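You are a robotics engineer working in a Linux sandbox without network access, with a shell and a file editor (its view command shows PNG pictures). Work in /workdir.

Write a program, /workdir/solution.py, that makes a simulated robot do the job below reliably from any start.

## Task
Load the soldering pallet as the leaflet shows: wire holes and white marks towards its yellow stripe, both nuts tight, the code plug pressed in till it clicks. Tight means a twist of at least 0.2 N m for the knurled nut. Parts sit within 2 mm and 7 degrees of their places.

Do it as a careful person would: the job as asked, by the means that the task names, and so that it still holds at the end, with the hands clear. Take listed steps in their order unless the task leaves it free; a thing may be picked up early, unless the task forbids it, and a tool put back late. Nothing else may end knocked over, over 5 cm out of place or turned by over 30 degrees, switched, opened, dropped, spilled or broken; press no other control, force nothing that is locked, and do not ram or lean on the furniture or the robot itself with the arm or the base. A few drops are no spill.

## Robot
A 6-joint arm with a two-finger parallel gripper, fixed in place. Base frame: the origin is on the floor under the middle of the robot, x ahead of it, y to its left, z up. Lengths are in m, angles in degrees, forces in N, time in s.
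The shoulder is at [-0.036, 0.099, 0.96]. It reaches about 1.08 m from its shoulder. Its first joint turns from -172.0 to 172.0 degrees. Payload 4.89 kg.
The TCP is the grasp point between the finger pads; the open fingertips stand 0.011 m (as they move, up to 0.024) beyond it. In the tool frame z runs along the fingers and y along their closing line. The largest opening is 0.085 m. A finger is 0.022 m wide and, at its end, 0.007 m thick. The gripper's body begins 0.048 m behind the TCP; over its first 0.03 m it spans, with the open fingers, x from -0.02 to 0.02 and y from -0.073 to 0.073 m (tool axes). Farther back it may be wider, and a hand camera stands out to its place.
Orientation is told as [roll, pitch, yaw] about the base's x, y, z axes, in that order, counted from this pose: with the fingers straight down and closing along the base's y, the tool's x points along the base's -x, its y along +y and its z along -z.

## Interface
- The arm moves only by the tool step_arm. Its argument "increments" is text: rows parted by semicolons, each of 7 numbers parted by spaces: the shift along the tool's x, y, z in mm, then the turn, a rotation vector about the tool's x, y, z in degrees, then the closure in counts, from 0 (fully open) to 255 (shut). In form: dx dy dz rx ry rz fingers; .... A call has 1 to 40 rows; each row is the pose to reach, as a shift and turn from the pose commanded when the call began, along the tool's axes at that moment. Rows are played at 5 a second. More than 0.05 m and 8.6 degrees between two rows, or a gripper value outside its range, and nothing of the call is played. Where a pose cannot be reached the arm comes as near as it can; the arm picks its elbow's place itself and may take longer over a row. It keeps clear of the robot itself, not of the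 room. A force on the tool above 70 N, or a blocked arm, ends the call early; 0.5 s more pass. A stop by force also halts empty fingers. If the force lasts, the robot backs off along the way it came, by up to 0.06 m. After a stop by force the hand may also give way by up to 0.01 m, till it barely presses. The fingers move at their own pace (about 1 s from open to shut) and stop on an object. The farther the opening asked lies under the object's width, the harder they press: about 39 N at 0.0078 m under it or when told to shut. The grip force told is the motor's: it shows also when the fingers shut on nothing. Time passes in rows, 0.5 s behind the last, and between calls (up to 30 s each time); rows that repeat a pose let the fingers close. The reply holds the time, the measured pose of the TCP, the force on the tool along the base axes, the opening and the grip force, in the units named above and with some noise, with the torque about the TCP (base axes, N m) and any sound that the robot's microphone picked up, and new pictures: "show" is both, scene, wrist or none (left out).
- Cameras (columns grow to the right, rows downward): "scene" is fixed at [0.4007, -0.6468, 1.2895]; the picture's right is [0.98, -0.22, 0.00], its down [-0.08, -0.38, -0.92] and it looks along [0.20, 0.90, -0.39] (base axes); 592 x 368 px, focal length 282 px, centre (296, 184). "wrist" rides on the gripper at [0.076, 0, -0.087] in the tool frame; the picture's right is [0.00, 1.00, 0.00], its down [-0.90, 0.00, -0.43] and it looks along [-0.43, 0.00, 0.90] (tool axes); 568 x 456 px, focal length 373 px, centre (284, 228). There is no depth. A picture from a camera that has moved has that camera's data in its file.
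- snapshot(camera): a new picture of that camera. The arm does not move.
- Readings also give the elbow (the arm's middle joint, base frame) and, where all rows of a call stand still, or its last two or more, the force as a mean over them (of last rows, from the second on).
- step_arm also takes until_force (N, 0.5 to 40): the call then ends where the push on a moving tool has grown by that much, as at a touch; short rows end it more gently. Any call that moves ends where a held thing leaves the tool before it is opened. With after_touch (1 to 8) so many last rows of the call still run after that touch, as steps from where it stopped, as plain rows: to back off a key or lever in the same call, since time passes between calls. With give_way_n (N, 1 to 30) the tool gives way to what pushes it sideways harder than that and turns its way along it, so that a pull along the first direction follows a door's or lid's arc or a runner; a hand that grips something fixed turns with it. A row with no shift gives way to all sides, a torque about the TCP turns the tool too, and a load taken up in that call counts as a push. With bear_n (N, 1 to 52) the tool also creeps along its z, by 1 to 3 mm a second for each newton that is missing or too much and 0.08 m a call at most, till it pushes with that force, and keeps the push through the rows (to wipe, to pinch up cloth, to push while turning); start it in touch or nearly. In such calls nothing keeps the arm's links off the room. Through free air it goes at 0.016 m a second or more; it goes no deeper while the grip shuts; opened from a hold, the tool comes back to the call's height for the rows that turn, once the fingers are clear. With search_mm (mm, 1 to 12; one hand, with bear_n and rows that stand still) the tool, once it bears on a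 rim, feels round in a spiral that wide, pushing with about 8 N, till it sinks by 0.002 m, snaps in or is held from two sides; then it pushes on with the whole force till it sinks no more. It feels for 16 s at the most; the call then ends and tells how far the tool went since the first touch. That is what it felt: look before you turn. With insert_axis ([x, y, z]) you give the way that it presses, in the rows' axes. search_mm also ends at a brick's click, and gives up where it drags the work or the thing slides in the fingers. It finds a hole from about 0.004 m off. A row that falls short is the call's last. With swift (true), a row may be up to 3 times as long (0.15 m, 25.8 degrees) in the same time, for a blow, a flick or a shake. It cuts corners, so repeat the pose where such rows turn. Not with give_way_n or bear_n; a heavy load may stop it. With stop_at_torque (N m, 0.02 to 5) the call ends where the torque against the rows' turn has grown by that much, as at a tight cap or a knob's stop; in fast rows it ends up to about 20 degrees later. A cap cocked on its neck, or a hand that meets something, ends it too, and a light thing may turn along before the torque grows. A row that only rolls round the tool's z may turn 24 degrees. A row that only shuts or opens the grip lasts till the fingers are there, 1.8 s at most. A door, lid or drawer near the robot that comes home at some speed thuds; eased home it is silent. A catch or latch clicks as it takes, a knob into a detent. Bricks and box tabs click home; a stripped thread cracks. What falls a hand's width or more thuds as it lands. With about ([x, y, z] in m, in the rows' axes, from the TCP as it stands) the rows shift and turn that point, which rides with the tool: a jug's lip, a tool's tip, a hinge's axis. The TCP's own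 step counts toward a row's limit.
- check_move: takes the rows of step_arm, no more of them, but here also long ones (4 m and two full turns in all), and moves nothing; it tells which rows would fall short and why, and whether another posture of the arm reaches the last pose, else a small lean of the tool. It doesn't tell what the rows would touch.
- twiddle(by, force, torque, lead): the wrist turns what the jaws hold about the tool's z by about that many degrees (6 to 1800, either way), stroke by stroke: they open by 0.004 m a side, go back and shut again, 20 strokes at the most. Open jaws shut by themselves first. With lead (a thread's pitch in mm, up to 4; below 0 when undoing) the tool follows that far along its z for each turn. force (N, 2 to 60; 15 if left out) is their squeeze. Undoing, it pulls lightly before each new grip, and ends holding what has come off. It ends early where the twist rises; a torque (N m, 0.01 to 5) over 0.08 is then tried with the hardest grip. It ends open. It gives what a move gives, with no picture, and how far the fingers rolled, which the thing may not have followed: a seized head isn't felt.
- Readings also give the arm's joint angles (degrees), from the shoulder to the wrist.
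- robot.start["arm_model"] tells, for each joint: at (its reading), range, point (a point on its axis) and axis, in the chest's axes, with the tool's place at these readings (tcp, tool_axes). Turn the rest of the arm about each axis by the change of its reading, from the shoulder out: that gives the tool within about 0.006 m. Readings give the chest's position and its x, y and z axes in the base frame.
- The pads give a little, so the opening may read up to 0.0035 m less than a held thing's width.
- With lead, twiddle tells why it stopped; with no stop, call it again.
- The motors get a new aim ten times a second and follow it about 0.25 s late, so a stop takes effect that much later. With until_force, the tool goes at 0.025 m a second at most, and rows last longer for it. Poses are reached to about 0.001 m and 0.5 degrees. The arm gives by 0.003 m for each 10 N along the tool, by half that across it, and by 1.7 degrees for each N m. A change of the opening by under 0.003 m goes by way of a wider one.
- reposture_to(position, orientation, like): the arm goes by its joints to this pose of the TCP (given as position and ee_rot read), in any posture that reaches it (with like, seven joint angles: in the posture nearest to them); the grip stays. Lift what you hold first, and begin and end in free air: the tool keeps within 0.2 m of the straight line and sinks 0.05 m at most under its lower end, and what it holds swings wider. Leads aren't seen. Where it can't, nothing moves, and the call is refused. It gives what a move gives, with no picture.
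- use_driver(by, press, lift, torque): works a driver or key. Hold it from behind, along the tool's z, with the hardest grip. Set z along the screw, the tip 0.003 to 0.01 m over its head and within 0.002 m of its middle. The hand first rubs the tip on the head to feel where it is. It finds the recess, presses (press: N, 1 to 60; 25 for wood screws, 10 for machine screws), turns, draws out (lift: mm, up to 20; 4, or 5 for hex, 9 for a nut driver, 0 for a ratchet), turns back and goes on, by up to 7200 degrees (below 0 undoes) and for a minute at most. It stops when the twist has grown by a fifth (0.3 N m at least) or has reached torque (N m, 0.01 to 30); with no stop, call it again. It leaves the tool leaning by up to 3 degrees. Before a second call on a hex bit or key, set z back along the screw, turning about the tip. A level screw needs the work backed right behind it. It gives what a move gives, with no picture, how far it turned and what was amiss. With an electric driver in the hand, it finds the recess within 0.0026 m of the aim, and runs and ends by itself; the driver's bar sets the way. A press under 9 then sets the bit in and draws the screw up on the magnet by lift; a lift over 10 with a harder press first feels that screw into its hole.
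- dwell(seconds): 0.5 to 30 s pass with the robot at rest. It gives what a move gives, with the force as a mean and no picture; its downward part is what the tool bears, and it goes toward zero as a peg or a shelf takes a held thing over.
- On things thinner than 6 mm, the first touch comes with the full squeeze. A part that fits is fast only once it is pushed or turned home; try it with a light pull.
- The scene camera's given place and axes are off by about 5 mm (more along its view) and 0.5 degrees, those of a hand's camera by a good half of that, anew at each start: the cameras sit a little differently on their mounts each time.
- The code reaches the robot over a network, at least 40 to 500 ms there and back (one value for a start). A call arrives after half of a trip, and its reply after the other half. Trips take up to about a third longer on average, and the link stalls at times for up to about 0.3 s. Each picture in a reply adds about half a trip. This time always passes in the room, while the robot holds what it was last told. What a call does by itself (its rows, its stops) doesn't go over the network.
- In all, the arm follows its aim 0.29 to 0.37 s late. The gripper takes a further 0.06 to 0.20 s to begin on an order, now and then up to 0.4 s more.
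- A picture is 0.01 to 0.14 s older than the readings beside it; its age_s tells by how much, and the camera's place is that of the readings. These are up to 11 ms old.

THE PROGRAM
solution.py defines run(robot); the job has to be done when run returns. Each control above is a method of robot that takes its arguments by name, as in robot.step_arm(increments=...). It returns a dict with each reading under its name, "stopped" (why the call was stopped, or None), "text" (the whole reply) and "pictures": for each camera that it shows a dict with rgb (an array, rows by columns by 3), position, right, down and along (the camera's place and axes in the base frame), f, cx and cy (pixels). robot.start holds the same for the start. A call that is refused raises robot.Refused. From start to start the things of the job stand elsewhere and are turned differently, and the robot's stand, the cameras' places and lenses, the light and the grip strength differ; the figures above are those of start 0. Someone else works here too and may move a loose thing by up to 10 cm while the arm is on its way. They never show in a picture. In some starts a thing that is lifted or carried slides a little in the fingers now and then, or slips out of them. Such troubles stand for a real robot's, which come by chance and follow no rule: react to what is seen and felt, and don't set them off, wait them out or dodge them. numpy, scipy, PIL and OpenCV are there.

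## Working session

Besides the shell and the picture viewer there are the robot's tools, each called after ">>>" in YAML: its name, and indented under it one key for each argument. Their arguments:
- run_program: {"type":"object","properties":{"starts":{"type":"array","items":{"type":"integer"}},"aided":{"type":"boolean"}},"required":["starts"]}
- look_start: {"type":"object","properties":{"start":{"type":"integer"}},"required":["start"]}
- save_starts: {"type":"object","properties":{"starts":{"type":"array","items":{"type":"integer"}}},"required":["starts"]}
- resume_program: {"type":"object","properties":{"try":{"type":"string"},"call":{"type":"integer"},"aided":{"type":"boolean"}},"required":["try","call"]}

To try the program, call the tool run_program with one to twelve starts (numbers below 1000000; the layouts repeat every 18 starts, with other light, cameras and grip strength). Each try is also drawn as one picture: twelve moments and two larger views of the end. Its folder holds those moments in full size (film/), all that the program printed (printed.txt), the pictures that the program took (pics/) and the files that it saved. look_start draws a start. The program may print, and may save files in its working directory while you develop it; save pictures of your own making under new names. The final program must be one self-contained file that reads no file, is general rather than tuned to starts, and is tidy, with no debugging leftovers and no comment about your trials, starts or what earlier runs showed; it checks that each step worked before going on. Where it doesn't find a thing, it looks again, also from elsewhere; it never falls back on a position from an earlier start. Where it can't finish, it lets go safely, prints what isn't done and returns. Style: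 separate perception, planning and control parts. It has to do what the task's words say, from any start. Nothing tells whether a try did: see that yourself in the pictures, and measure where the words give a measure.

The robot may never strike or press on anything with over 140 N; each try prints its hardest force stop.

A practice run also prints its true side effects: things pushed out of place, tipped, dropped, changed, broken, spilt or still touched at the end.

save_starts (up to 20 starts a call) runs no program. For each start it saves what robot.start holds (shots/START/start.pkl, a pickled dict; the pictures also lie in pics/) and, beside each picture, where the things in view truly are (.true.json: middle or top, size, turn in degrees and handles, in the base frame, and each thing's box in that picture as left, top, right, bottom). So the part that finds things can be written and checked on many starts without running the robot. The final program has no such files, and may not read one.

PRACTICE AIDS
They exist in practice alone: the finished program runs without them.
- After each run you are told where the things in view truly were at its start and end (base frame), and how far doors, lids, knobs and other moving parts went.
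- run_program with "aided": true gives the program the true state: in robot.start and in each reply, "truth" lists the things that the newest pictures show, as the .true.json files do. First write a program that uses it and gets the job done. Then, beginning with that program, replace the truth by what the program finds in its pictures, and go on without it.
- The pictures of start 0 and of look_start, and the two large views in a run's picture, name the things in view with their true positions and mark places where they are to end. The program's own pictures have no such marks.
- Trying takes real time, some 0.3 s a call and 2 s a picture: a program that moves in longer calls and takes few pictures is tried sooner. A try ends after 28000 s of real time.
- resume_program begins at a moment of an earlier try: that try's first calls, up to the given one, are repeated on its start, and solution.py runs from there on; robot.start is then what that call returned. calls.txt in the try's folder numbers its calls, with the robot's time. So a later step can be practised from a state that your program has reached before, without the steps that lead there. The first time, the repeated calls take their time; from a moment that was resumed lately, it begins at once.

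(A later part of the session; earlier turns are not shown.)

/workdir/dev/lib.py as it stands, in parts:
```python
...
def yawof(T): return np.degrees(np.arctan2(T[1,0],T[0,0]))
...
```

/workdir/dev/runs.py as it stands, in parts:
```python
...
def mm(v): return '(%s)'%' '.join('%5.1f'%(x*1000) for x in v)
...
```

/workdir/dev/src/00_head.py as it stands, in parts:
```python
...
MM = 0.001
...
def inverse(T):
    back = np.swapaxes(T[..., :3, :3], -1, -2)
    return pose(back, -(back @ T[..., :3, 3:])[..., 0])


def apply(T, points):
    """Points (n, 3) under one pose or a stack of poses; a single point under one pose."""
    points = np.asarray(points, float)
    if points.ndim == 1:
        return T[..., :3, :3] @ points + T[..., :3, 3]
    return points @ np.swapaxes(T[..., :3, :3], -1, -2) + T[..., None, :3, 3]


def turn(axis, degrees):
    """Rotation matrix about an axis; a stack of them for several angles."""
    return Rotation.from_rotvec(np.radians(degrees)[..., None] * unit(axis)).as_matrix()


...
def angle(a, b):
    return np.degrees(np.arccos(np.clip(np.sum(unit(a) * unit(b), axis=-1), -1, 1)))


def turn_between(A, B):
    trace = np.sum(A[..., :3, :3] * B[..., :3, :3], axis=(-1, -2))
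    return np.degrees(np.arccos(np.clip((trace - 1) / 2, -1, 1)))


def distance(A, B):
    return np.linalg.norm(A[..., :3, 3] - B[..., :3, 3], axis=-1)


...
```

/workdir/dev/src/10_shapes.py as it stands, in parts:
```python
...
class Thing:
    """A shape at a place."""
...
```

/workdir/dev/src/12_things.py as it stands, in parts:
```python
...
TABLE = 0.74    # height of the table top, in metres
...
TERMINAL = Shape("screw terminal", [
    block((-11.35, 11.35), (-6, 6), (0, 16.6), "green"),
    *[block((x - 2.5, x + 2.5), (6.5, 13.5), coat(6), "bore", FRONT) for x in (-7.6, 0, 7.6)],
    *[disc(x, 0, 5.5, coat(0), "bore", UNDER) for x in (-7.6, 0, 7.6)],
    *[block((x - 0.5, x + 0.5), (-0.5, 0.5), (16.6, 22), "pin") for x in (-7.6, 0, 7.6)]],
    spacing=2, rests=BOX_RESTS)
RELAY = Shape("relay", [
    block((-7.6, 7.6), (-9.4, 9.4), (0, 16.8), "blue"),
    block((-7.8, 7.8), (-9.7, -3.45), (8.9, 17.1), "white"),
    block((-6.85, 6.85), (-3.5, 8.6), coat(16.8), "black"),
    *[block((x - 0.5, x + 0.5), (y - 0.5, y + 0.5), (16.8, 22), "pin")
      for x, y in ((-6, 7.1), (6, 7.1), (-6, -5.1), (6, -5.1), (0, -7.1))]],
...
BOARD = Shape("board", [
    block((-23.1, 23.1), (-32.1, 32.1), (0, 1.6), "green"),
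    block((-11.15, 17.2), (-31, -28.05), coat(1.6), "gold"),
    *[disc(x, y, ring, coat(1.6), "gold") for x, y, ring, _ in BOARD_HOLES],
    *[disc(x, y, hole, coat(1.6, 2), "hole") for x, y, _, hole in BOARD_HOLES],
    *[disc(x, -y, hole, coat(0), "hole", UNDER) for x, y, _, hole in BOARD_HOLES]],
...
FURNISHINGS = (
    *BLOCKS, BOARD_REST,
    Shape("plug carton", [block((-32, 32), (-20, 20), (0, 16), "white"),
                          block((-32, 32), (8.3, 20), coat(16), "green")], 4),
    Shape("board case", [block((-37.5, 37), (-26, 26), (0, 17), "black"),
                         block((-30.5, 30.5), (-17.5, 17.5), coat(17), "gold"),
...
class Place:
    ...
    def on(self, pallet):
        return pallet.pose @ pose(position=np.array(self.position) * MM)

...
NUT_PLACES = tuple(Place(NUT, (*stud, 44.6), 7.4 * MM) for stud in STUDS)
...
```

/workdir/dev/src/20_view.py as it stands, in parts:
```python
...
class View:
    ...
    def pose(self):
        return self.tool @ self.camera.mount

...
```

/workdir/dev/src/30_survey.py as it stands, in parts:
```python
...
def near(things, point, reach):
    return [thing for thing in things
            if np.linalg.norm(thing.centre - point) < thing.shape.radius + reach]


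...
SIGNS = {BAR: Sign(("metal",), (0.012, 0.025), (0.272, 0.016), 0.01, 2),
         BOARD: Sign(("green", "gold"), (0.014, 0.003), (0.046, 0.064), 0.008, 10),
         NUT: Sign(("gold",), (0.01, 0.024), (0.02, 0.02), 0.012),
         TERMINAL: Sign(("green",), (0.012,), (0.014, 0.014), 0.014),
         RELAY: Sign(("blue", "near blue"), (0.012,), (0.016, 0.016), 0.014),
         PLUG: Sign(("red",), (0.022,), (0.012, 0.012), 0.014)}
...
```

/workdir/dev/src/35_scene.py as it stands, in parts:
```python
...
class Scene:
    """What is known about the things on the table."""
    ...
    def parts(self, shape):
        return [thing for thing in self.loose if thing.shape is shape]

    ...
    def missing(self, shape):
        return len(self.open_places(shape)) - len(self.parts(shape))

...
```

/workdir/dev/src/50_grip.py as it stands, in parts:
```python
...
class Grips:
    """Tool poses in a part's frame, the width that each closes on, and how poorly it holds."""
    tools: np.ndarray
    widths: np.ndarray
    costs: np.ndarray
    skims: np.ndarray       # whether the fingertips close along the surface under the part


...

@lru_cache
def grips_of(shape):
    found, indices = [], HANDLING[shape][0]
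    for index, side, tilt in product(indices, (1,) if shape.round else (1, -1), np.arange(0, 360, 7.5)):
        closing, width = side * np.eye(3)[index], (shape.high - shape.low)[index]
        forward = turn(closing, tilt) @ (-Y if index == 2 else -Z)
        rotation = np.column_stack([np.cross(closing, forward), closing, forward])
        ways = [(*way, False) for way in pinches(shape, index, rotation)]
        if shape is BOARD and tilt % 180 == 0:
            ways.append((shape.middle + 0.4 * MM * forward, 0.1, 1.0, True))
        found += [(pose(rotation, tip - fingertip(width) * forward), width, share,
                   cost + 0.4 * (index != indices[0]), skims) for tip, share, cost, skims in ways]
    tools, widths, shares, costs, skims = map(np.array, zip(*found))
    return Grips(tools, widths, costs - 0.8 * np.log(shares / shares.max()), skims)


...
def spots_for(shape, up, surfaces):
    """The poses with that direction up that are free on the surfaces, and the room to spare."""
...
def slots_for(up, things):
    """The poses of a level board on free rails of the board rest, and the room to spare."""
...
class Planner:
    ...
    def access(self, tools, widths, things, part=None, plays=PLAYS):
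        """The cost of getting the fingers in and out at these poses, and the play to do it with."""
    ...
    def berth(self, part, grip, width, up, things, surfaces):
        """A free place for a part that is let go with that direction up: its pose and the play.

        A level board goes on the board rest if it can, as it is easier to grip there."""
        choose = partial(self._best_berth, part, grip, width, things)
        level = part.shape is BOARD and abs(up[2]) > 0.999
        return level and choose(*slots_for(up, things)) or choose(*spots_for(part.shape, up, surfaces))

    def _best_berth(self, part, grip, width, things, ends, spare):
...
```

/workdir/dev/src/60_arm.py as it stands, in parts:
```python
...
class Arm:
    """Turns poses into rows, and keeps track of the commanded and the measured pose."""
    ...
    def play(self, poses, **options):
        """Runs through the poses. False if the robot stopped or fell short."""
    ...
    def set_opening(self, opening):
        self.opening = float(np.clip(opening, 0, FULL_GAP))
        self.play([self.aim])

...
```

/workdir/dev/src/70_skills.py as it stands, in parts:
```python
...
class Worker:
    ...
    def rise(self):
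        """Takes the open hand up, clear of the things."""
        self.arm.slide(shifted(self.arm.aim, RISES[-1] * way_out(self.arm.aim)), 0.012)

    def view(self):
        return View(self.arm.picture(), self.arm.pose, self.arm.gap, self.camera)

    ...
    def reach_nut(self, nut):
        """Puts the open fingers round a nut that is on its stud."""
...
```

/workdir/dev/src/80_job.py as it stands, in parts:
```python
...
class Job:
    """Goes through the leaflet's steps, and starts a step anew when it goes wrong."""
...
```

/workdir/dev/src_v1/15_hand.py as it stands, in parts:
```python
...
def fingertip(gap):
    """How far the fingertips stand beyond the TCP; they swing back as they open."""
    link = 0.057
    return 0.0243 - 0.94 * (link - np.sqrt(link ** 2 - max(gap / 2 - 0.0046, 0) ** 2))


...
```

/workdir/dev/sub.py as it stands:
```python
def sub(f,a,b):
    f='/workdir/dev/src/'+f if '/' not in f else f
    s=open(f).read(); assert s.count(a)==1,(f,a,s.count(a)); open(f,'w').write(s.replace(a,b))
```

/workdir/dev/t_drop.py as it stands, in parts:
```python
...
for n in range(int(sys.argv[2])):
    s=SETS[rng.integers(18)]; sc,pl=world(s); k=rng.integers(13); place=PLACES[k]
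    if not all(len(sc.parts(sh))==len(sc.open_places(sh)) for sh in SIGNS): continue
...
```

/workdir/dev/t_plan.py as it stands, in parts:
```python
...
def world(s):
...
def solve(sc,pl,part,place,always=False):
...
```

```bash
cd /workdir/dev; export OMP_NUM_THREADS=1 OPENBLAS_NUM_THREADS=1; cat > tmp.py <<'E'
from sub import sub
f='50_grip.py'
sub(f,"ways.append((shape.middle + 0.4 * MM * forward, 0.1, 1.0, True))","ways.append((shape.middle - 0.8 * MM * forward, 0.1, 1.8, True))")
sub(f,"    skims: np.ndarray       # whether the fingertips close along the surface under the part","    skims: np.ndarray       # whether the fingertips first feel for the surface under the part")
sub(f,'''        A level board goes on the board rest if it can, as it is easier to grip there."""
        choose = partial(self._best_berth, part, grip, width, things)
        level = part.shape is BOARD and abs(up[2]) > 0.999
        return level and choose(*slots_for(up, things)) or choose(*spots_for(part.shape, up, surfaces))
''','''        A board that is about level goes on the board rest if it can, where it is easy to grip."""
        choose = partial(self._best_berth, part, grip, width, things)
        level = part.shape is BOARD and abs(up[2]) > 0.9
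        on_rest = choose(*slots_for(np.sign(up[2]) * Z, things)) if level else None
        return on_rest or choose(*spots_for(part.shape, up, surfaces))
''')
sub('./t_drop.py',"k=rng.integers(13)","k=rng.integers(*eval(sys.argv[3]))")
E
python3 tmp.py; (timeout 500 python3 t_drop.py 3 16 6,9 > /tmp/a.txt 2>&1 & timeout 500 python3 t_drop.py 4 16 6,9 > /tmp/b.txt 2>&1; wait); cat /tmp/a.txt /tmp/b.txt | sed -E 's/ tip\([^)]*\)//g; s/ play[0-9/]* j-?[0-9]*//g; s/  +/ /g'
```

```text
14 6 (-150.0 172.8 8.8) up [0 0 1] board t0 D c1.1 w64 tilt0>0 1.1s
31 6 (-126.6 198.8 8.8) up [0 0 1] board t0 D c4.0 w46 SKIM tilt0>0 10.3s
27 7 (-157.1 -236.4 15.8) up [0 0 1] board t0 D c4.2 w64 SKIM tilt0>0 10.0s
25 6 ( 74.7 -220.4 15.8) up [ 0 0 -1] board t180 A180@13 c19.0 w46 SKIM tilt0>0 | A70@8 c6.4 w46 tilt60>50 | D c4.0 w46 SKIM tilt0>0 11.9s
28 6 (-25.8 261.5 8.8) up [ 0 0 -1] board t180 A180@13 c19.0 w46 SKIM tilt0>0 | A70@15 c6.4 w46 tilt60>50 | D c4.0 w46 SKIM tilt0>0 10.6s
17 7 (-179.4 -163.0 15.8) up [ 0 0 -1] board t180 [clamp bar A0@0 c2.6 w18 tilt66>0] | A65@15 c6.6 w46 tilt60>55 | D c4.0 w46 SKIM tilt0>0 12.5s
21 6 ( 6.6 -215.4 15.8) up [ 0 0 -1] board t180 A180@13 c19.2 w64 SKIM tilt0>0 | A70@15 c6.4 w46 tilt60>50 | D c4.0 w46 SKIM tilt0>0 11.2s
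34 8 (-102.1 21.5 0.8) up [ 0 0 -1] board t180 A180@13 c18.8 w46 SKIM tilt0>0 | A70@8 c6.4 w46 tilt60>50 | D c4.0 w46 SKIM tilt0>0 8.9s
18 8 ( 18.1 246.7 8.8) up [0 0 1] board t0 D c4.0 w46 SKIM tilt0>0 5.4s
34 8 ( 42.4 -190.1 15.8) up [ 0 0 -1] board t180 A70@15 c11.1 w46 tilt52>58 | D c4.0 w46 SKIM tilt0>0 8.9s
25 6 (-54.8 -249.2 15.8) up [ 0 0 -1] board t180 A180@13 c19.0 w46 SKIM tilt0>0 | A70@8 c6.4 w46 tilt60>50 | D c4.0 w46 SKIM tilt0>0 10.3s
19 8 (-219.6 -135.6 0.8) up [0 0 1] board t0 D c4.2 w64 SKIM tilt0>0 5.8s
28 8 ( -7.6 202.2 8.8) up [ 0 0 -1] board t180 A180@13 c19.0 w46 SKIM tilt0>0 | A70@15 c6.4 w46 tilt60>50 | D c4.0 w46 SKIM tilt0>0 9.8s
26 7 (-116.3 71.7 15.8) up [0 0 1] board t0 D c4.0 w46 SKIM tilt0>0 6.0s
28 7 (-216.1 160.9 0.8) up [0 0 1] board t0 D c3.9 w46 SKIM tilt0>0 5.9s
31 8 (-164.2 199.1 8.8) up [ 0 0 -1] board t180 A70@8 c6.9 w64 tilt45>65 | D c4.0 w46 SKIM tilt0>0 10.6s
24 8 ( 77.3 -238.1 15.8) up [0 0 1] board t0 D c4.0 w46 SKIM tilt0>0 9.4s
23 8 ( 86.7 -129.5 0.8) up [ 0 0 -1] board t180 A180@13 c19.2 w46 SKIM tilt0>0 | A70@8 c6.4 w46 tilt60>50 | D c4.0 w46 SKIM tilt0>0 10.6s
20 7 (-206.6 226.5 0.8) up [0 0 1] board t0 D c4.2 w64 SKIM tilt0>0 7.5s
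24 6 (-28.8 239.0 8.8) up [ 0 0 -1] board t180 A180@13 c19.0 w46 SKIM tilt0>0 | A70@0 c6.4 w46 tilt60>50 | D c3.8 w46 SKIM tilt0>0 8.6s
26 8 (-18.9 208.6 8.8) up [ 0 0 -1] board t180 NONE 0.2s
29 7 ( 31.4 261.1 8.8) up [0 0 1] board t0 D c2.3 w64 tilt0>0 5.1s
19 8 (-180.5 42.2 0.8) up [0 0 1] board t0 D c3.9 w46 SKIM tilt0>0 7.5s
31 8 (-58.8 226.8 8.8) up [ 0 0 -1] board t180 A180@13 c19.0 w46 SKIM tilt0>0 | A70@8 c6.4 w46 tilt60>50 | D c4.0 w46 SKIM tilt0>0 10.4s
22 8 ( 81.9 136.0 0.8) up [0 0 1] board t0 D c4.3 w64 SKIM tilt0>0 5.1s
27 8 ( 80.9 232.5 0.8) up [0 0 1] board t0 D c3.9 w46 SKIM tilt0>0 4.2s
23 6 (-141.2 233.7 8.8) up [0 0 1] board t0 D c4.0 w46 SKIM tilt0>0 7.3s
23 6 (-219.0 -288.3 0.8) up [0 0 1] board t0 D c4.2 w64 SKIM tilt0>0 6.1s
30 6 ( 17.6 234.2 8.8) up [0 0 1] board t0 D c4.0 w46 SKIM tilt0>0 8.2s
19 7 ( 67.5 252.2 0.8) up [0 0 1] board t0 NONE 1.1s
```

```bash
cd /workdir/dev; export OMP_NUM_THREADS=1 OPENBLAS_NUM_THREADS=1; cat > tmp.py <<'E'
from t_plan import *
for s,c in ((26,(-18.9,208.6,8)),(19,(67.5,252.2,0))):
    sc,pl=world(s); P=sc.pallet.pose[:3,3]; print(s,P,pl.mover.kinematics.shoulder)
    for t in near(sc.things,P+np.array(c)*MM,.08): print(t.shape.name,mm(t.centre-P),'%.0f'%yawof(t.pose))
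    for yaw in (0,30,60,90):
        part=Thing(BOARD,pose(turn(Z,float(yaw)),P+np.array(c)*MM)); g=grips_of(BOARD); i=np.flatnonzero(g.skims); tools=part.pose@g.tools[i]
        print(pl.mover.kinematics.solve(tools)[1].astype(int),pl.access(tools,g.widths[i],[t for t in sc.things if t.shape not in (TERMINAL,RELAY)],part)[0].round(1))
E
python3 tmp.py
```

```text
26 [0.72492421 0.4849385  0.74000001] [0.0601 0.     0.9601]
pallet (  0.0  -0.0  26.0) -90
flat parts block (-74.1 223.9   4.0) 86
screw terminal ( 33.0 180.1  14.4) -172
[0 0 0 0 0 0 0 0] [inf inf inf inf inf inf inf inf]
[0 0 0 0 0 0 0 0] [inf inf inf inf inf inf inf inf]
[0 0 0 0 0 0 0 0] [inf inf inf inf inf inf inf inf]
[0 0 0 0 0 0 0 0] [inf inf inf inf inf inf inf inf]
19 [0.72499644 0.38488058 0.74      ] [ 6.020e-02 -1.000e-04  9.599e-01]
flat parts block (-83.0 231.2   4.0) -86
relay ( 59.4 196.3  11.4) 2
[0 0 0 0 0 0 0 0] [inf inf inf inf inf inf inf inf]
[0 0 0 0 0 0 0 0] [inf inf inf inf inf inf inf inf]
[0 0 0 0 0 0 0 0] [inf inf inf inf inf inf inf inf]
[0 0 0 0 0 0 0 0] [inf inf inf inf inf inf inf inf]
```

```bash
cd /workdir/dev; export OMP_NUM_THREADS=1 OPENBLAS_NUM_THREADS=1; cat > tmp.py <<'E'
from sub import sub
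f='50_grip.py'
sub(f,'''        if shape is BOARD and tilt % 180 == 0:
            ways.append((shape.middle - 0.8 * MM * forward, 0.1, 1.8, True))
''','''        if shape is BOARD and abs(forward[2]) > 0.9:
            ways.append((*skim(rotation), True))
''')
sub(f,'''@lru_cache
def grips_of(shape):''','''def skim(rotation):
    """Like a pinch, for a board that lies flat: the fingertips' lowest corner is at its face."""
    down = np.sign(rotation[2, 2]) * Z
    slope = round(rotation[:, 0] @ down, 3)
    place = BOARD.middle - 0.8 * MM * down - 0.011 * np.sign(slope) * rotation[:, 0]
    return place, 0.1, 1.8 + 6 * abs(slope)


@lru_cache
def grips_of(shape):''')
E
python3 tmp.py; timeout 500 python3 t_drop.py 4 16 6,9 2>&1 | sed -E 's/ tip\([^)]*\)//g; s/ play[0-9/]* j-?[0-9]*//g; s/  +/ /g' | tail -11
cat > debug.py <<'E'


# ---- dev only: logging
import pickle as _pk, time as _time, traceback as _tb, resource as _rs, sys as _sys
_LOG={'views':[],'calls':[]}; _CAP=[2700]; _F=[None]; _PROOF=[True]
_TN={'clamp bar':'clamp bar','board':'relay board','knurled nut':'knurled nut','screw terminal':'screw terminal','relay':'cube relay','code plug':'code plug','pallet':'soldering pallet'}
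_J=[None]; _print=print
def _say(*a): _print('%6.0f'%_J[0].worker.arm.reply['clock'],*a,flush=True,file=_F[0])
def print(*a): _say('!!',*a); _print('%.0f'%_J[0].worker.arm.reply['clock'],*[str(x)[:150] for x in a])
def _mm(v): return '(%s)'%' '.join('%.1f'%(x*1000) for x in v)
def _rv(T): return '[%s]'%' '.join('%.1f'%x for x in Rotation.from_matrix(T[:3,:3]).as_rotvec(degrees=True))
def _truth(shape,T):
    ts=[t for t in (_J[0].worker.arm.reply.get('truth') or []) if t['name']==_TN.get(shape.name)]
    if not ts: return ''
    c=apply(T,shape.middle); t=min(ts,key=lambda t:np.linalg.norm(c-t['centre']))
    return ' true:%s tilt %s/%.0f yaw %s/%.1f'%(_mm(c-t['centre']),t.get('tilt'),angle(T[:3,2],Z),t.get('yaw'),np.degrees(np.arctan2(T[1,0],T[0,0])))
def _wrap(owner,name,after=None,before=None):
    f=getattr(owner,name) if not isinstance(owner,dict) else owner[name]
    def g(*a,**k):
        if before: before(*a,**k)
        r=f(*a,**k)
        if after: after(r,*a,**k)
        return r
    if isinstance(owner,dict): owner[name]=g
    else: setattr(owner,name,g)
def _view(r,w):
    p=dict(w.arm.reply['pictures']['wrist']); p.pop('rgb'); r.n=len(_LOG['views'])
    _LOG['views'].append(_pk.dumps(dict(pic=p,call=len(_LOG['calls']),tool=r.tool,gap=r.gap,mount=w.camera.mount.copy(),gains=w.camera.gains,light=w.camera.table_light,truth=w.arm.reply.get('truth'),held=w.held and (w.held.shape.name,w.held.pose.copy()),things=[(t.shape.name,t.pose.copy()) for t in w.scene.things],clock=w.arm.reply['clock'])))
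_wrap(Worker,'view',_view)
G=globals()
def _setup(robot): pass
_wrap(G,'identify',lambda r,t,v,s:_say('identify',t.shape.name,'v%s'%[x.n for x in v],'lead %.2f'%r[1],*(('e%.2f a%.2f'%(r[0].edges,r[0].area),'at',_mm(apply(r[0].pose,t.shape.middle)-_J[0].scene.pallet.pose[:3,3]),'tilt %.0f'%angle(r[0].pose[:3,2],Z),_truth(t.shape,r[0].pose)) if r[0] else ('NONE',_truth(t.shape,t.pose)))))
_wrap(G,'find_in_hand',lambda r,h,v:_say(' in hand v%d e%.2f a%.2f moved'%(v.n,r.edges,r.area),_mm(apply(r.pose,h.shape.middle)-h.centre),_rv(r.pose@inverse(h.pose)),'gap %.1f'%(v.gap*1000),_truth(h.shape,v.tool@r.pose)))
def _plan(w,part,p):
    _say(' pick','D' if p.pallet is not None else 'A%.0f'%angle(p.end[:3,2],Z),'SKIM'*bool(p.skims),'c%.1f w%.0f tip%s tilt %.0f>%.0f play %.0f/%.0f'%(p.cost,p.width*1000,_mm(apply(p.grip,fingertip(p.width)*Z)),angle((p.start@p.grip)[:3,2],-Z),angle((p.end@p.grip)[:3,2],-Z),p.play*1000,p.end_play*1000))
_wrap(Worker,'pick_up',lambda r,w,part,p:_say(' lifted gap %.1f grip %.0f'%(w.arm.gap*1000,w.arm.reply['grip_force'])),_plan)
_SEAT=[None]
_wrap(Worker,'bring_to',lambda r,w,p:_SEAT.__setitem__(0,r))
def _state(w):
    s=''
    if w.held and _SEAT[0] is not None:
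        D=inverse(_J[0].scene.pallet.pose)[:3,:3]; T=w.arm.pose@w.held.pose; s='off%s %s'%(_mm(D@(T-_SEAT[0])[:3,3]),_rv(pose(D)@T@inverse(_SEAT[0])@pose(D.T)))
    return s+' F%s gap %.1f'%(np.round(w.arm.reply['wrist_force'],1).tolist(),w.arm.gap*1000)
def _extra(t): return ' | '.join(l for l in t.split('\n') if l and not any(l.startswith(k) for k in ('clock','position','ee_rot','wrist_','finger_gap','grip_force','joint ang','elbow','chest','mean force','truth','joints allow','stopped')))[:200]
_wrap(Worker,'bring_to',lambda r,w,p:_say(' over',_state(w)))
_wrap(Arm,'feel',lambda r,a,*x,**k:r and _say('  touch',_sys._getframe(2).f_code.co_name,_state(_J[0].worker),'short %.1f'%(distance(a.pose,x[0])*1000),'' if 'changed by as much' in str(a.reply['stopped']) else a.reply['stopped']))
_wrap(Arm,'bear',lambda r,a,*x,**k:_say('  bear',x,_state(_J[0].worker),str(a.reply['stopped'])[:14],_extra(a.reply['text'])))
_wrap(Arm,'weigh',lambda r,a:_say('  weigh %.1f roll %.0f'%(r,a.roll),_state(_J[0].worker)))
_wrap(Arm,'ease_off',lambda r,a:_say('  eased',_state(_J[0].worker)))
def _nuts(w):
    if 'truth' not in w.arm.robot.start: return
    keep=w.arm.reply; w.view(); ts=w.arm.reply.get('truth') or []; w.arm.reply=keep
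    _say('   truth',[(t['name'][-3:],round(t['centre'][1],3),t['foot_top_z'][0],t['yaw'],t['tilt']) for t in ts if t['name'] in('knurled nut','clamp bar') and t['centre'][2]>.772])
_wrap(Arm,'twiddle',lambda r,a,*x,**k:(_say('  twiddle %.0f'%k['by'],'z %.1f roll %.0f'%((a.pose[2,3]-TABLE)*1000,a.roll),_state(_J[0].worker),str(a.reply['stopped'])[:50],_extra(a.reply['text'])),_nuts(_J[0].worker)))
_wrap(Worker,'start_nut',lambda r,w,p,s:(_say('  started',r),_nuts(w)),lambda w,p,s:_nuts(w))
_wrap(Worker,'press_home',lambda r,w,p,s:_say('  press home',r))
_wrap(Worker,'let_go',lambda r,w,p:_SEAT.__setitem__(0,None),lambda w,p:_say(' let go',_state(w)))
_wrap(Worker,'pick_up',None,lambda w,*a:_SEAT.__setitem__(0,None))
_call0=Arm._call
class _Cap(BaseException): pass
def _call1(self,control,**k):
    if self.reply['clock']>_CAP[0]: raise _Cap()
    aim=self.aim.copy(); _call0(self,control,**k); r=self.reply
    _LOG['calls'].append(_pk.dumps(dict(control=control,args=k,aim=aim,pose=self.pose,reply={a:b for a,b in r.items() if a not in('pictures','truth')})))
    for key in r:
        if key not in _KEYS and r[key] is not None and not key.startswith('stopped in row'): _say('  KEY',key,r[key])
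    if r['stopped'] and not any(w in r['stopped'] for w in ('changed by as much','it sank and bears','torque asked for')): _say('  STOP',r['stopped'],np.round(r['wrist_force'],1).tolist())
_KEYS=['stopped','text','clock','position','ee_rot','wrist_force','wrist_torque','finger_gap','grip_force','joint angles','elbow','chest position','chest axes','pictures','truth','mean force','fingers rolled','strokes',"joints allow a turn about the tool's z of",'the tool went since the first touch']
Arm._call=_call1
_mp=Scene.move_pallet
def _mp1(s,T):
    d=inverse(s.pallet.pose)@T
    if distance(d,pose())>.0003 or turn_between(d,pose())>.12: _say('  pallet moved',_mm(d[:3,3]),_rv(d))
    _mp(s,T)
Scene.move_pallet=_mp1
_wrap(Scene,'take_stock',lambda r,s,v,**k:_say('stock v%d-%d'%(v[0].n,v[-1].n),' '.join('%s:%.2f'%(t.shape.name.split()[-1],t.merit) for t in s.loose if t.shape in SIGNS),'missing',[sh.name for sh in SIGNS if s.missing(sh)]+[sh.name for sh in FURNISHINGS if not s.parts(sh)]))
_wrap(G,'still_there',lambda r,t,v,s,*x:(not r or len(v)==1 and _LAST[0].score<1.1) and _say('  still there' if r else '  GONE',t.shape.name,[x.n for x in v],'e%.2f a%.2f view %.2f'%(_LAST[0].edges,_LAST[0].area,_LAST[0].in_view),_mm(apply(_LAST[0].pose,t.shape.middle)-t.centre),_truth(t.shape,t.pose)))
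_ref=refine
def refine(shape,T,views,*a,**k):
    f=_ref(shape,T,views,*a,**k); _LAST[0]=f
    if _sys._getframe(1).f_code.co_name=='follow_pallet' and f.edges<.6: _say('  pallet e%.2f'%f.edges,[v.n for v in views])
    return f
_LAST=[None]
def _sip(r,place,pal,views,scr):
    f=r or _LAST[0]; T=place.on(pal)
    _say(' in place' if r else ' NOT in place',place.shape.name,'v%s'%[v.n for v in views],'e%.2f a%.2f w%.2f'%(f.edges,f.area,f.in_view),_mm((inverse(T)@f.pose)[:3,3]),_rv(inverse(T)@f.pose),_truth(place.shape,T))
_wrap(G,'seen_in_place',_sip)
def _proof(j):
    w=j.worker; a=w.arm
    for place in NUT_PLACES:
        if place not in j.scene.loaded: continue
        w.reach_nut(j.scene.loaded[place]); _nuts(w); a.set_opening(0); T=a.pose.copy(); t0=a.reply['wrist_torque'][2]
        a.play(a.aim@pose(turn(Z,np.arange(1,31)*.5)),stop_at_torque=.22)
        _say('   proof turned %.1f torque %.2f>%.2f grip %.0f'%(turn_between(T,a.pose),t0,a.reply['wrist_torque'][2],a.reply['grip_force']),a.reply['stopped'])
        a.set_opening(.04); _nuts(w); w.rise()
def run(robot):
    t0=_time.process_time(); _F[0]=open('log.txt','w'); j=Job(robot); _J[0]=j; _setup(robot)
    try:
        j.run()
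        if _PROOF[0]: _proof(j)
    except _Cap: print('CAP')
    except Exception: _say(_tb.format_exc()); _print(_tb.format_exc()[-600:])
    finally:
        _pk.dump({k:[_pk.loads(x) for x in v] for k,v in _LOG.items()},open('views.pkl','wb')); print('cpu %.0f s, %d views, %d MB'%(_time.process_time()-t0,len(_LOG['views']),_rs.getrusage(0).ru_maxrss//1024)); _F[0].close()
E
./build.sh dev/debug.py; python3 lint.py; cat mock.py | head -c 600; free -m
```

```text
24 6 (-28.8 239.0 8.8) up [ 0 0 -1] board t180 A180@13 c19.0 w46 SKIM tilt0>0 | A70@0 c6.4 w46 tilt60>50 | D c3.8 w46 SKIM tilt0>0 7.1s
26 8 (-18.9 208.6 8.8) up [ 0 0 -1] board t180 A180@13 c20.7 w46 SKIM tilt15>15 | A70@0 c6.4 w46 tilt60>50 | D c3.9 w46 SKIM tilt0>0 5.7s
29 7 ( 31.4 261.1 8.8) up [0 0 1] board t0 D c2.3 w64 tilt0>0 3.9s
19 8 (-180.5 42.2 0.8) up [0 0 1] board t0 D c3.9 w46 SKIM tilt0>0 6.4s
31 8 (-58.8 226.8 8.8) up [ 0 0 -1] board t180 A180@13 c19.0 w46 SKIM tilt0>0 | A70@8 c6.4 w46 tilt60>50 | D c4.0 w46 SKIM tilt0>0 9.9s
22 8 ( 81.9 136.0 0.8) up [0 0 1] board t0 D c4.3 w64 SKIM tilt0>0 5.6s
27 8 ( 80.9 232.5 0.8) up [0 0 1] board t0 D c3.9 w46 SKIM tilt0>0 4.6s
23 6 (-141.2 233.7 8.8) up [0 0 1] board t0 D c4.0 w46 SKIM tilt0>0 8.3s
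23 6 (-219.0 -288.3 0.8) up [0 0 1] board t0 D c4.2 w64 SKIM tilt0>0 6.3s
30 6 ( 17.6 234.2 8.8) up [0 0 1] board t0 D c4.0 w46 SKIM tilt0>0 8.6s
19 7 ( 67.5 252.2 0.8) up [0 0 1] board t0 D c7.1 w46 SKIM tilt22>22 1.4s
unused globals ['FRONT', 'run']
unused methods/attrs []
unknown attrs ['CELL']
long lines 25 of 2647
"""a crude stand-in robot: follows rows exactly, shows the nearest stored picture; only to catch crashes"""
               total        used        free      shared  buff/cache   available
Mem:            3987         402        3239          13         579        3584
Swap:              0           0           0
```

```bash
cd /workdir && cat dev/build.sh && wc -l dev/src/* && cat dev/debug.py
```

```text
#!/bin/bash
cd /workdir; cat dev/src/*.py "$@" > solution.py; python3 -c "import ast;ast.parse(open('solution.py').read())"
   104 dev/src/00_head.py
   220 dev/src/10_shapes.py
   113 dev/src/12_things.py
    51 dev/src/15_hand.py
   157 dev/src/20_view.py
   262 dev/src/25_fit.py
   219 dev/src/30_survey.py
   173 dev/src/35_scene.py
   194 dev/src/40_kin.py
   332 dev/src/50_grip.py
   100 dev/src/60_arm.py
   335 dev/src/70_skills.py
   283 dev/src/80_job.py
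  2543 total


# ---- dev only: logging
import pickle as _pk, time as _time, traceback as _tb, resource as _rs, sys as _sys
_LOG={'views':[],'calls':[]}; _CAP=[2700]; _F=[None]; _PROOF=[True]
_TN={'clamp bar':'clamp bar','board':'relay board','knurled nut':'knurled nut','screw terminal':'screw terminal','relay':'cube relay','code plug':'code plug','pallet':'soldering pallet'}
_J=[None]; _print=print
def _say(*a): _print('%6.0f'%_J[0].worker.arm.reply['clock'],*a,flush=True,file=_F[0])
def print(*a): _say('!!',*a); _print('%.0f'%_J[0].worker.arm.reply['clock'],*[str(x)[:150] for x in a])
def _mm(v): return '(%s)'%' '.join('%.1f'%(x*1000) for x in v)
def _rv(T): return '[%s]'%' '.join('%.1f'%x for x in Rotation.from_matrix(T[:3,:3]).as_rotvec(degrees=True))
def _truth(shape,T):
    ts=[t for t in (_J[0].worker.arm.reply.get('truth') or []) if t['name']==_TN.get(shape.name)]
    if not ts: return ''
    c=apply(T,shape.middle); t=min(ts,key=lambda t:np.linalg.norm(c-t['centre']))
    return ' true:%s tilt %s/%.0f yaw %s/%.1f'%(_mm(c-t['centre']),t.get('tilt'),angle(T[:3,2],Z),t.get('yaw'),np.degrees(np.arctan2(T[1,0],T[0,0])))
def _wrap(owner,name,after=None,before=None):
    f=getattr(owner,name) if not isinstance(owner,dict) else owner[name]
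    def g(*a,**k):
        if before: before(*a,**k)
        r=f(*a,**k)
        if after: after(r,*a,**k)
        return r
    if isinstance(owner,dict): owner[name]=g
    else: setattr(owner,name,g)
def _view(r,w):
    p=dict(w.arm.reply['pictures']['wrist']); p.pop('rgb'); r.n=len(_LOG['views'])
    _LOG['views'].append(_pk.dumps(dict(pic=p,call=len(_LOG['calls']),tool=r.tool,gap=r.gap,mount=w.camera.mount.copy(),gains=w.camera.gains,light=w.camera.table_light,truth=w.arm.reply.get('truth'),held=w.held and (w.held.shape.name,w.held.pose.copy()),things=[(t.shape.name,t.pose.copy()) for t in w.scene.things],clock=w.arm.reply['clock'])))
_wrap(Worker,'view',_view)
G=globals()
def _setup(robot): pass
_wrap(G,'identify',lambda r,t,v,s:_say('identify',t.shape.name,'v%s'%[x.n for x in v],'lead %.2f'%r[1],*(('e%.2f a%.2f'%(r[0].edges,r[0].area),'at',_mm(apply(r[0].pose,t.shape.middle)-_J[0].scene.pallet.pose[:3,3]),'tilt %.0f'%angle(r[0].pose[:3,2],Z),_truth(t.shape,r[0].pose)) if r[0] else ('NONE',_truth(t.shape,t.pose)))))
_wrap(G,'find_in_hand',lambda r,h,v:_say(' in hand v%d e%.2f a%.2f moved'%(v.n,r.edges,r.area),_mm(apply(r.pose,h.shape.middle)-h.centre),_rv(r.pose@inverse(h.pose)),'gap %.1f'%(v.gap*1000),_truth(h.shape,v.tool@r.pose)))
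def _plan(w,part,p):
    _say(' pick','D' if p.pallet is not None else 'A%.0f'%angle(p.end[:3,2],Z),'SKIM'*bool(p.skims),'c%.1f w%.0f tip%s tilt %.0f>%.0f play %.0f/%.0f'%(p.cost,p.width*1000,_mm(apply(p.grip,fingertip(p.width)*Z)),angle((p.start@p.grip)[:3,2],-Z),angle((p.end@p.grip)[:3,2],-Z),p.play*1000,p.end_play*1000))
_wrap(Worker,'pick_up',lambda r,w,part,p:_say(' lifted gap %.1f grip %.0f'%(w.arm.gap*1000,w.arm.reply['grip_force'])),_plan)
_SEAT=[None]
_wrap(Worker,'bring_to',lambda r,w,p:_SEAT.__setitem__(0,r))
def _state(w):
    s=''
    if w.held and _SEAT[0] is not None:
        D=inverse(_J[0].scene.pallet.pose)[:3,:3]; T=w.arm.pose@w.held.pose; s='off%s %s'%(_mm(D@(T-_SEAT[0])[:3,3]),_rv(pose(D)@T@inverse(_SEAT[0])@pose(D.T)))
    return s+' F%s gap %.1f'%(np.round(w.arm.reply['wrist_force'],1).tolist(),w.arm.gap*1000)
def _extra(t): return ' | '.join(l for l in t.split('\n') if l and not any(l.startswith(k) for k in ('clock','position','ee_rot','wrist_','finger_gap','grip_force','joint ang','elbow','chest','mean force','truth','joints allow','stopped')))[:200]
_wrap(Worker,'bring_to',lambda r,w,p:_say(' over',_state(w)))
_wrap(Arm,'feel',lambda r,a,*x,**k:r and _say('  touch',_sys._getframe(2).f_code.co_name,_state(_J[0].worker),'short %.1f'%(distance(a.pose,x[0])*1000),'' if 'changed by as much' in str(a.reply['stopped']) else a.reply['stopped']))
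_wrap(Arm,'bear',lambda r,a,*x,**k:_say('  bear',x,_state(_J[0].worker),str(a.reply['stopped'])[:14],_extra(a.reply['text'])))
_wrap(Arm,'weigh',lambda r,a:_say('  weigh %.1f roll %.0f'%(r,a.roll),_state(_J[0].worker)))
_wrap(Arm,'ease_off',lambda r,a:_say('  eased',_state(_J[0].worker)))
def _nuts(w):
    if 'truth' not in w.arm.robot.start: return
    keep=w.arm.reply; w.view(); ts=w.arm.reply.get('truth') or []; w.arm.reply=keep
    _say('   truth',[(t['name'][-3:],round(t['centre'][1],3),t['foot_top_z'][0],t['yaw'],t['tilt']) for t in ts if t['name'] in('knurled nut','clamp bar') and t['centre'][2]>.772])
_wrap(Arm,'twiddle',lambda r,a,*x,**k:(_say('  twiddle %.0f'%k['by'],'z %.1f roll %.0f'%((a.pose[2,3]-TABLE)*1000,a.roll),_state(_J[0].worker),str(a.reply['stopped'])[:50],_extra(a.reply['text'])),_nuts(_J[0].worker)))
_wrap(Worker,'start_nut',lambda r,w,p,s:(_say('  started',r),_nuts(w)),lambda w,p,s:_nuts(w))
_wrap(Worker,'press_home',lambda r,w,p,s:_say('  press home',r))
_wrap(Worker,'let_go',lambda r,w,p:_SEAT.__setitem__(0,None),lambda w,p:_say(' let go',_state(w)))
_wrap(Worker,'pick_up',None,lambda w,*a:_SEAT.__setitem__(0,None))
_call0=Arm._call
class _Cap(BaseException): pass
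def _call1(self,control,**k):
    if self.reply['clock']>_CAP[0]: raise _Cap()
    aim=self.aim.copy(); _call0(self,control,**k); r=self.reply
    _LOG['calls'].append(_pk.dumps(dict(control=control,args=k,aim=aim,pose=self.pose,reply={a:b for a,b in r.items() if a not in('pictures','truth')})))
    for key in r:
        if key not in _KEYS and r[key] is not None and not key.startswith('stopped in row'): _say('  KEY',key,r[key])
    if r['stopped'] and not any(w in r['stopped'] for w in ('changed by as much','it sank and bears','torque asked for')): _say('  STOP',r['stopped'],np.round(r['wrist_force'],1).tolist())
_KEYS=['stopped','text','clock','position','ee_rot','wrist_force','wrist_torque','finger_gap','grip_force','joint angles','elbow','chest position','chest axes','pictures','truth','mean force','fingers rolled','strokes',"joints allow a turn about the tool's z of",'the tool went since the first touch']
Arm._call=_call1
_mp=Scene.move_pallet
def _mp1(s,T):
    d=inverse(s.pallet.pose)@T
    if distance(d,pose())>.0003 or turn_between(d,pose())>.12: _say('  pallet moved',_mm(d[:3,3]),_rv(d))
    _mp(s,T)
Scene.move_pallet=_mp1
_wrap(Scene,'take_stock',lambda r,s,v,**k:_say('stock v%d-%d'%(v[0].n,v[-1].n),' '.join('%s:%.2f'%(t.shape.name.split()[-1],t.merit) for t in s.loose if t.shape in SIGNS),'missing',[sh.name for sh in SIGNS if s.missing(sh)]+[sh.name for sh in FURNISHINGS if not s.parts(sh)]))
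_wrap(G,'still_there',lambda r,t,v,s,*x:(not r or len(v)==1 and _LAST[0].score<1.1) and _say('  still there' if r else '  GONE',t.shape.name,[x.n for x in v],'e%.2f a%.2f view %.2f'%(_LAST[0].edges,_LAST[0].area,_LAST[0].in_view),_mm(apply(_LAST[0].pose,t.shape.middle)-t.centre),_truth(t.shape,t.pose)))
_ref=refine
def refine(shape,T,views,*a,**k):
    f=_ref(shape,T,views,*a,**k); _LAST[0]=f
    if _sys._getframe(1).f_code.co_name=='follow_pallet' and f.edges<.6: _say('  pallet e%.2f'%f.edges,[v.n for v in views])
    return f
_LAST=[None]
def _sip(r,place,pal,views,scr):
    f=r or _LAST[0]; T=place.on(pal)
    _say(' in place' if r else ' NOT in place',place.shape.name,'v%s'%[v.n for v in views],'e%.2f a%.2f w%.2f'%(f.edges,f.area,f.in_view),_mm((inverse(T)@f.pose)[:3,3]),_rv(inverse(T)@f.pose),_truth(place.shape,T))
_wrap(G,'seen_in_place',_sip)
def _proof(j):
    w=j.worker; a=w.arm
    for place in NUT_PLACES:
        if place not in j.scene.loaded: continue
        w.reach_nut(j.scene.loaded[place]); _nuts(w); a.set_opening(0); T=a.pose.copy(); t0=a.reply['wrist_torque'][2]
        a.play(a.aim@pose(turn(Z,np.arange(1,31)*.5)),stop_at_torque=.22)
        _say('   proof turned %.1f torque %.2f>%.2f grip %.0f'%(turn_between(T,a.pose),t0,a.reply['wrist_torque'][2],a.reply['grip_force']),a.reply['stopped'])
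        a.set_opening(.04); _nuts(w); w.rise()
def run(robot):
    t0=_time.process_time(); _F[0]=open('log.txt','w'); j=Job(robot); _J[0]=j; _setup(robot)
    try:
        j.run()
        if _PROOF[0]: _proof(j)
    except _Cap: print('CAP')
    except Exception: _say(_tb.format_exc()); _print(_tb.format_exc()[-600:])
    finally:
        _pk.dump({k:[_pk.loads(x) for x in v] for k,v in _LOG.items()},open('views.pkl','wb')); print('cpu %.0f s, %d views, %d MB'%(_time.process_time()-t0,len(_LOG['views']),_rs.getrusage(0).ru_maxrss//1024)); _F[0].close()
```

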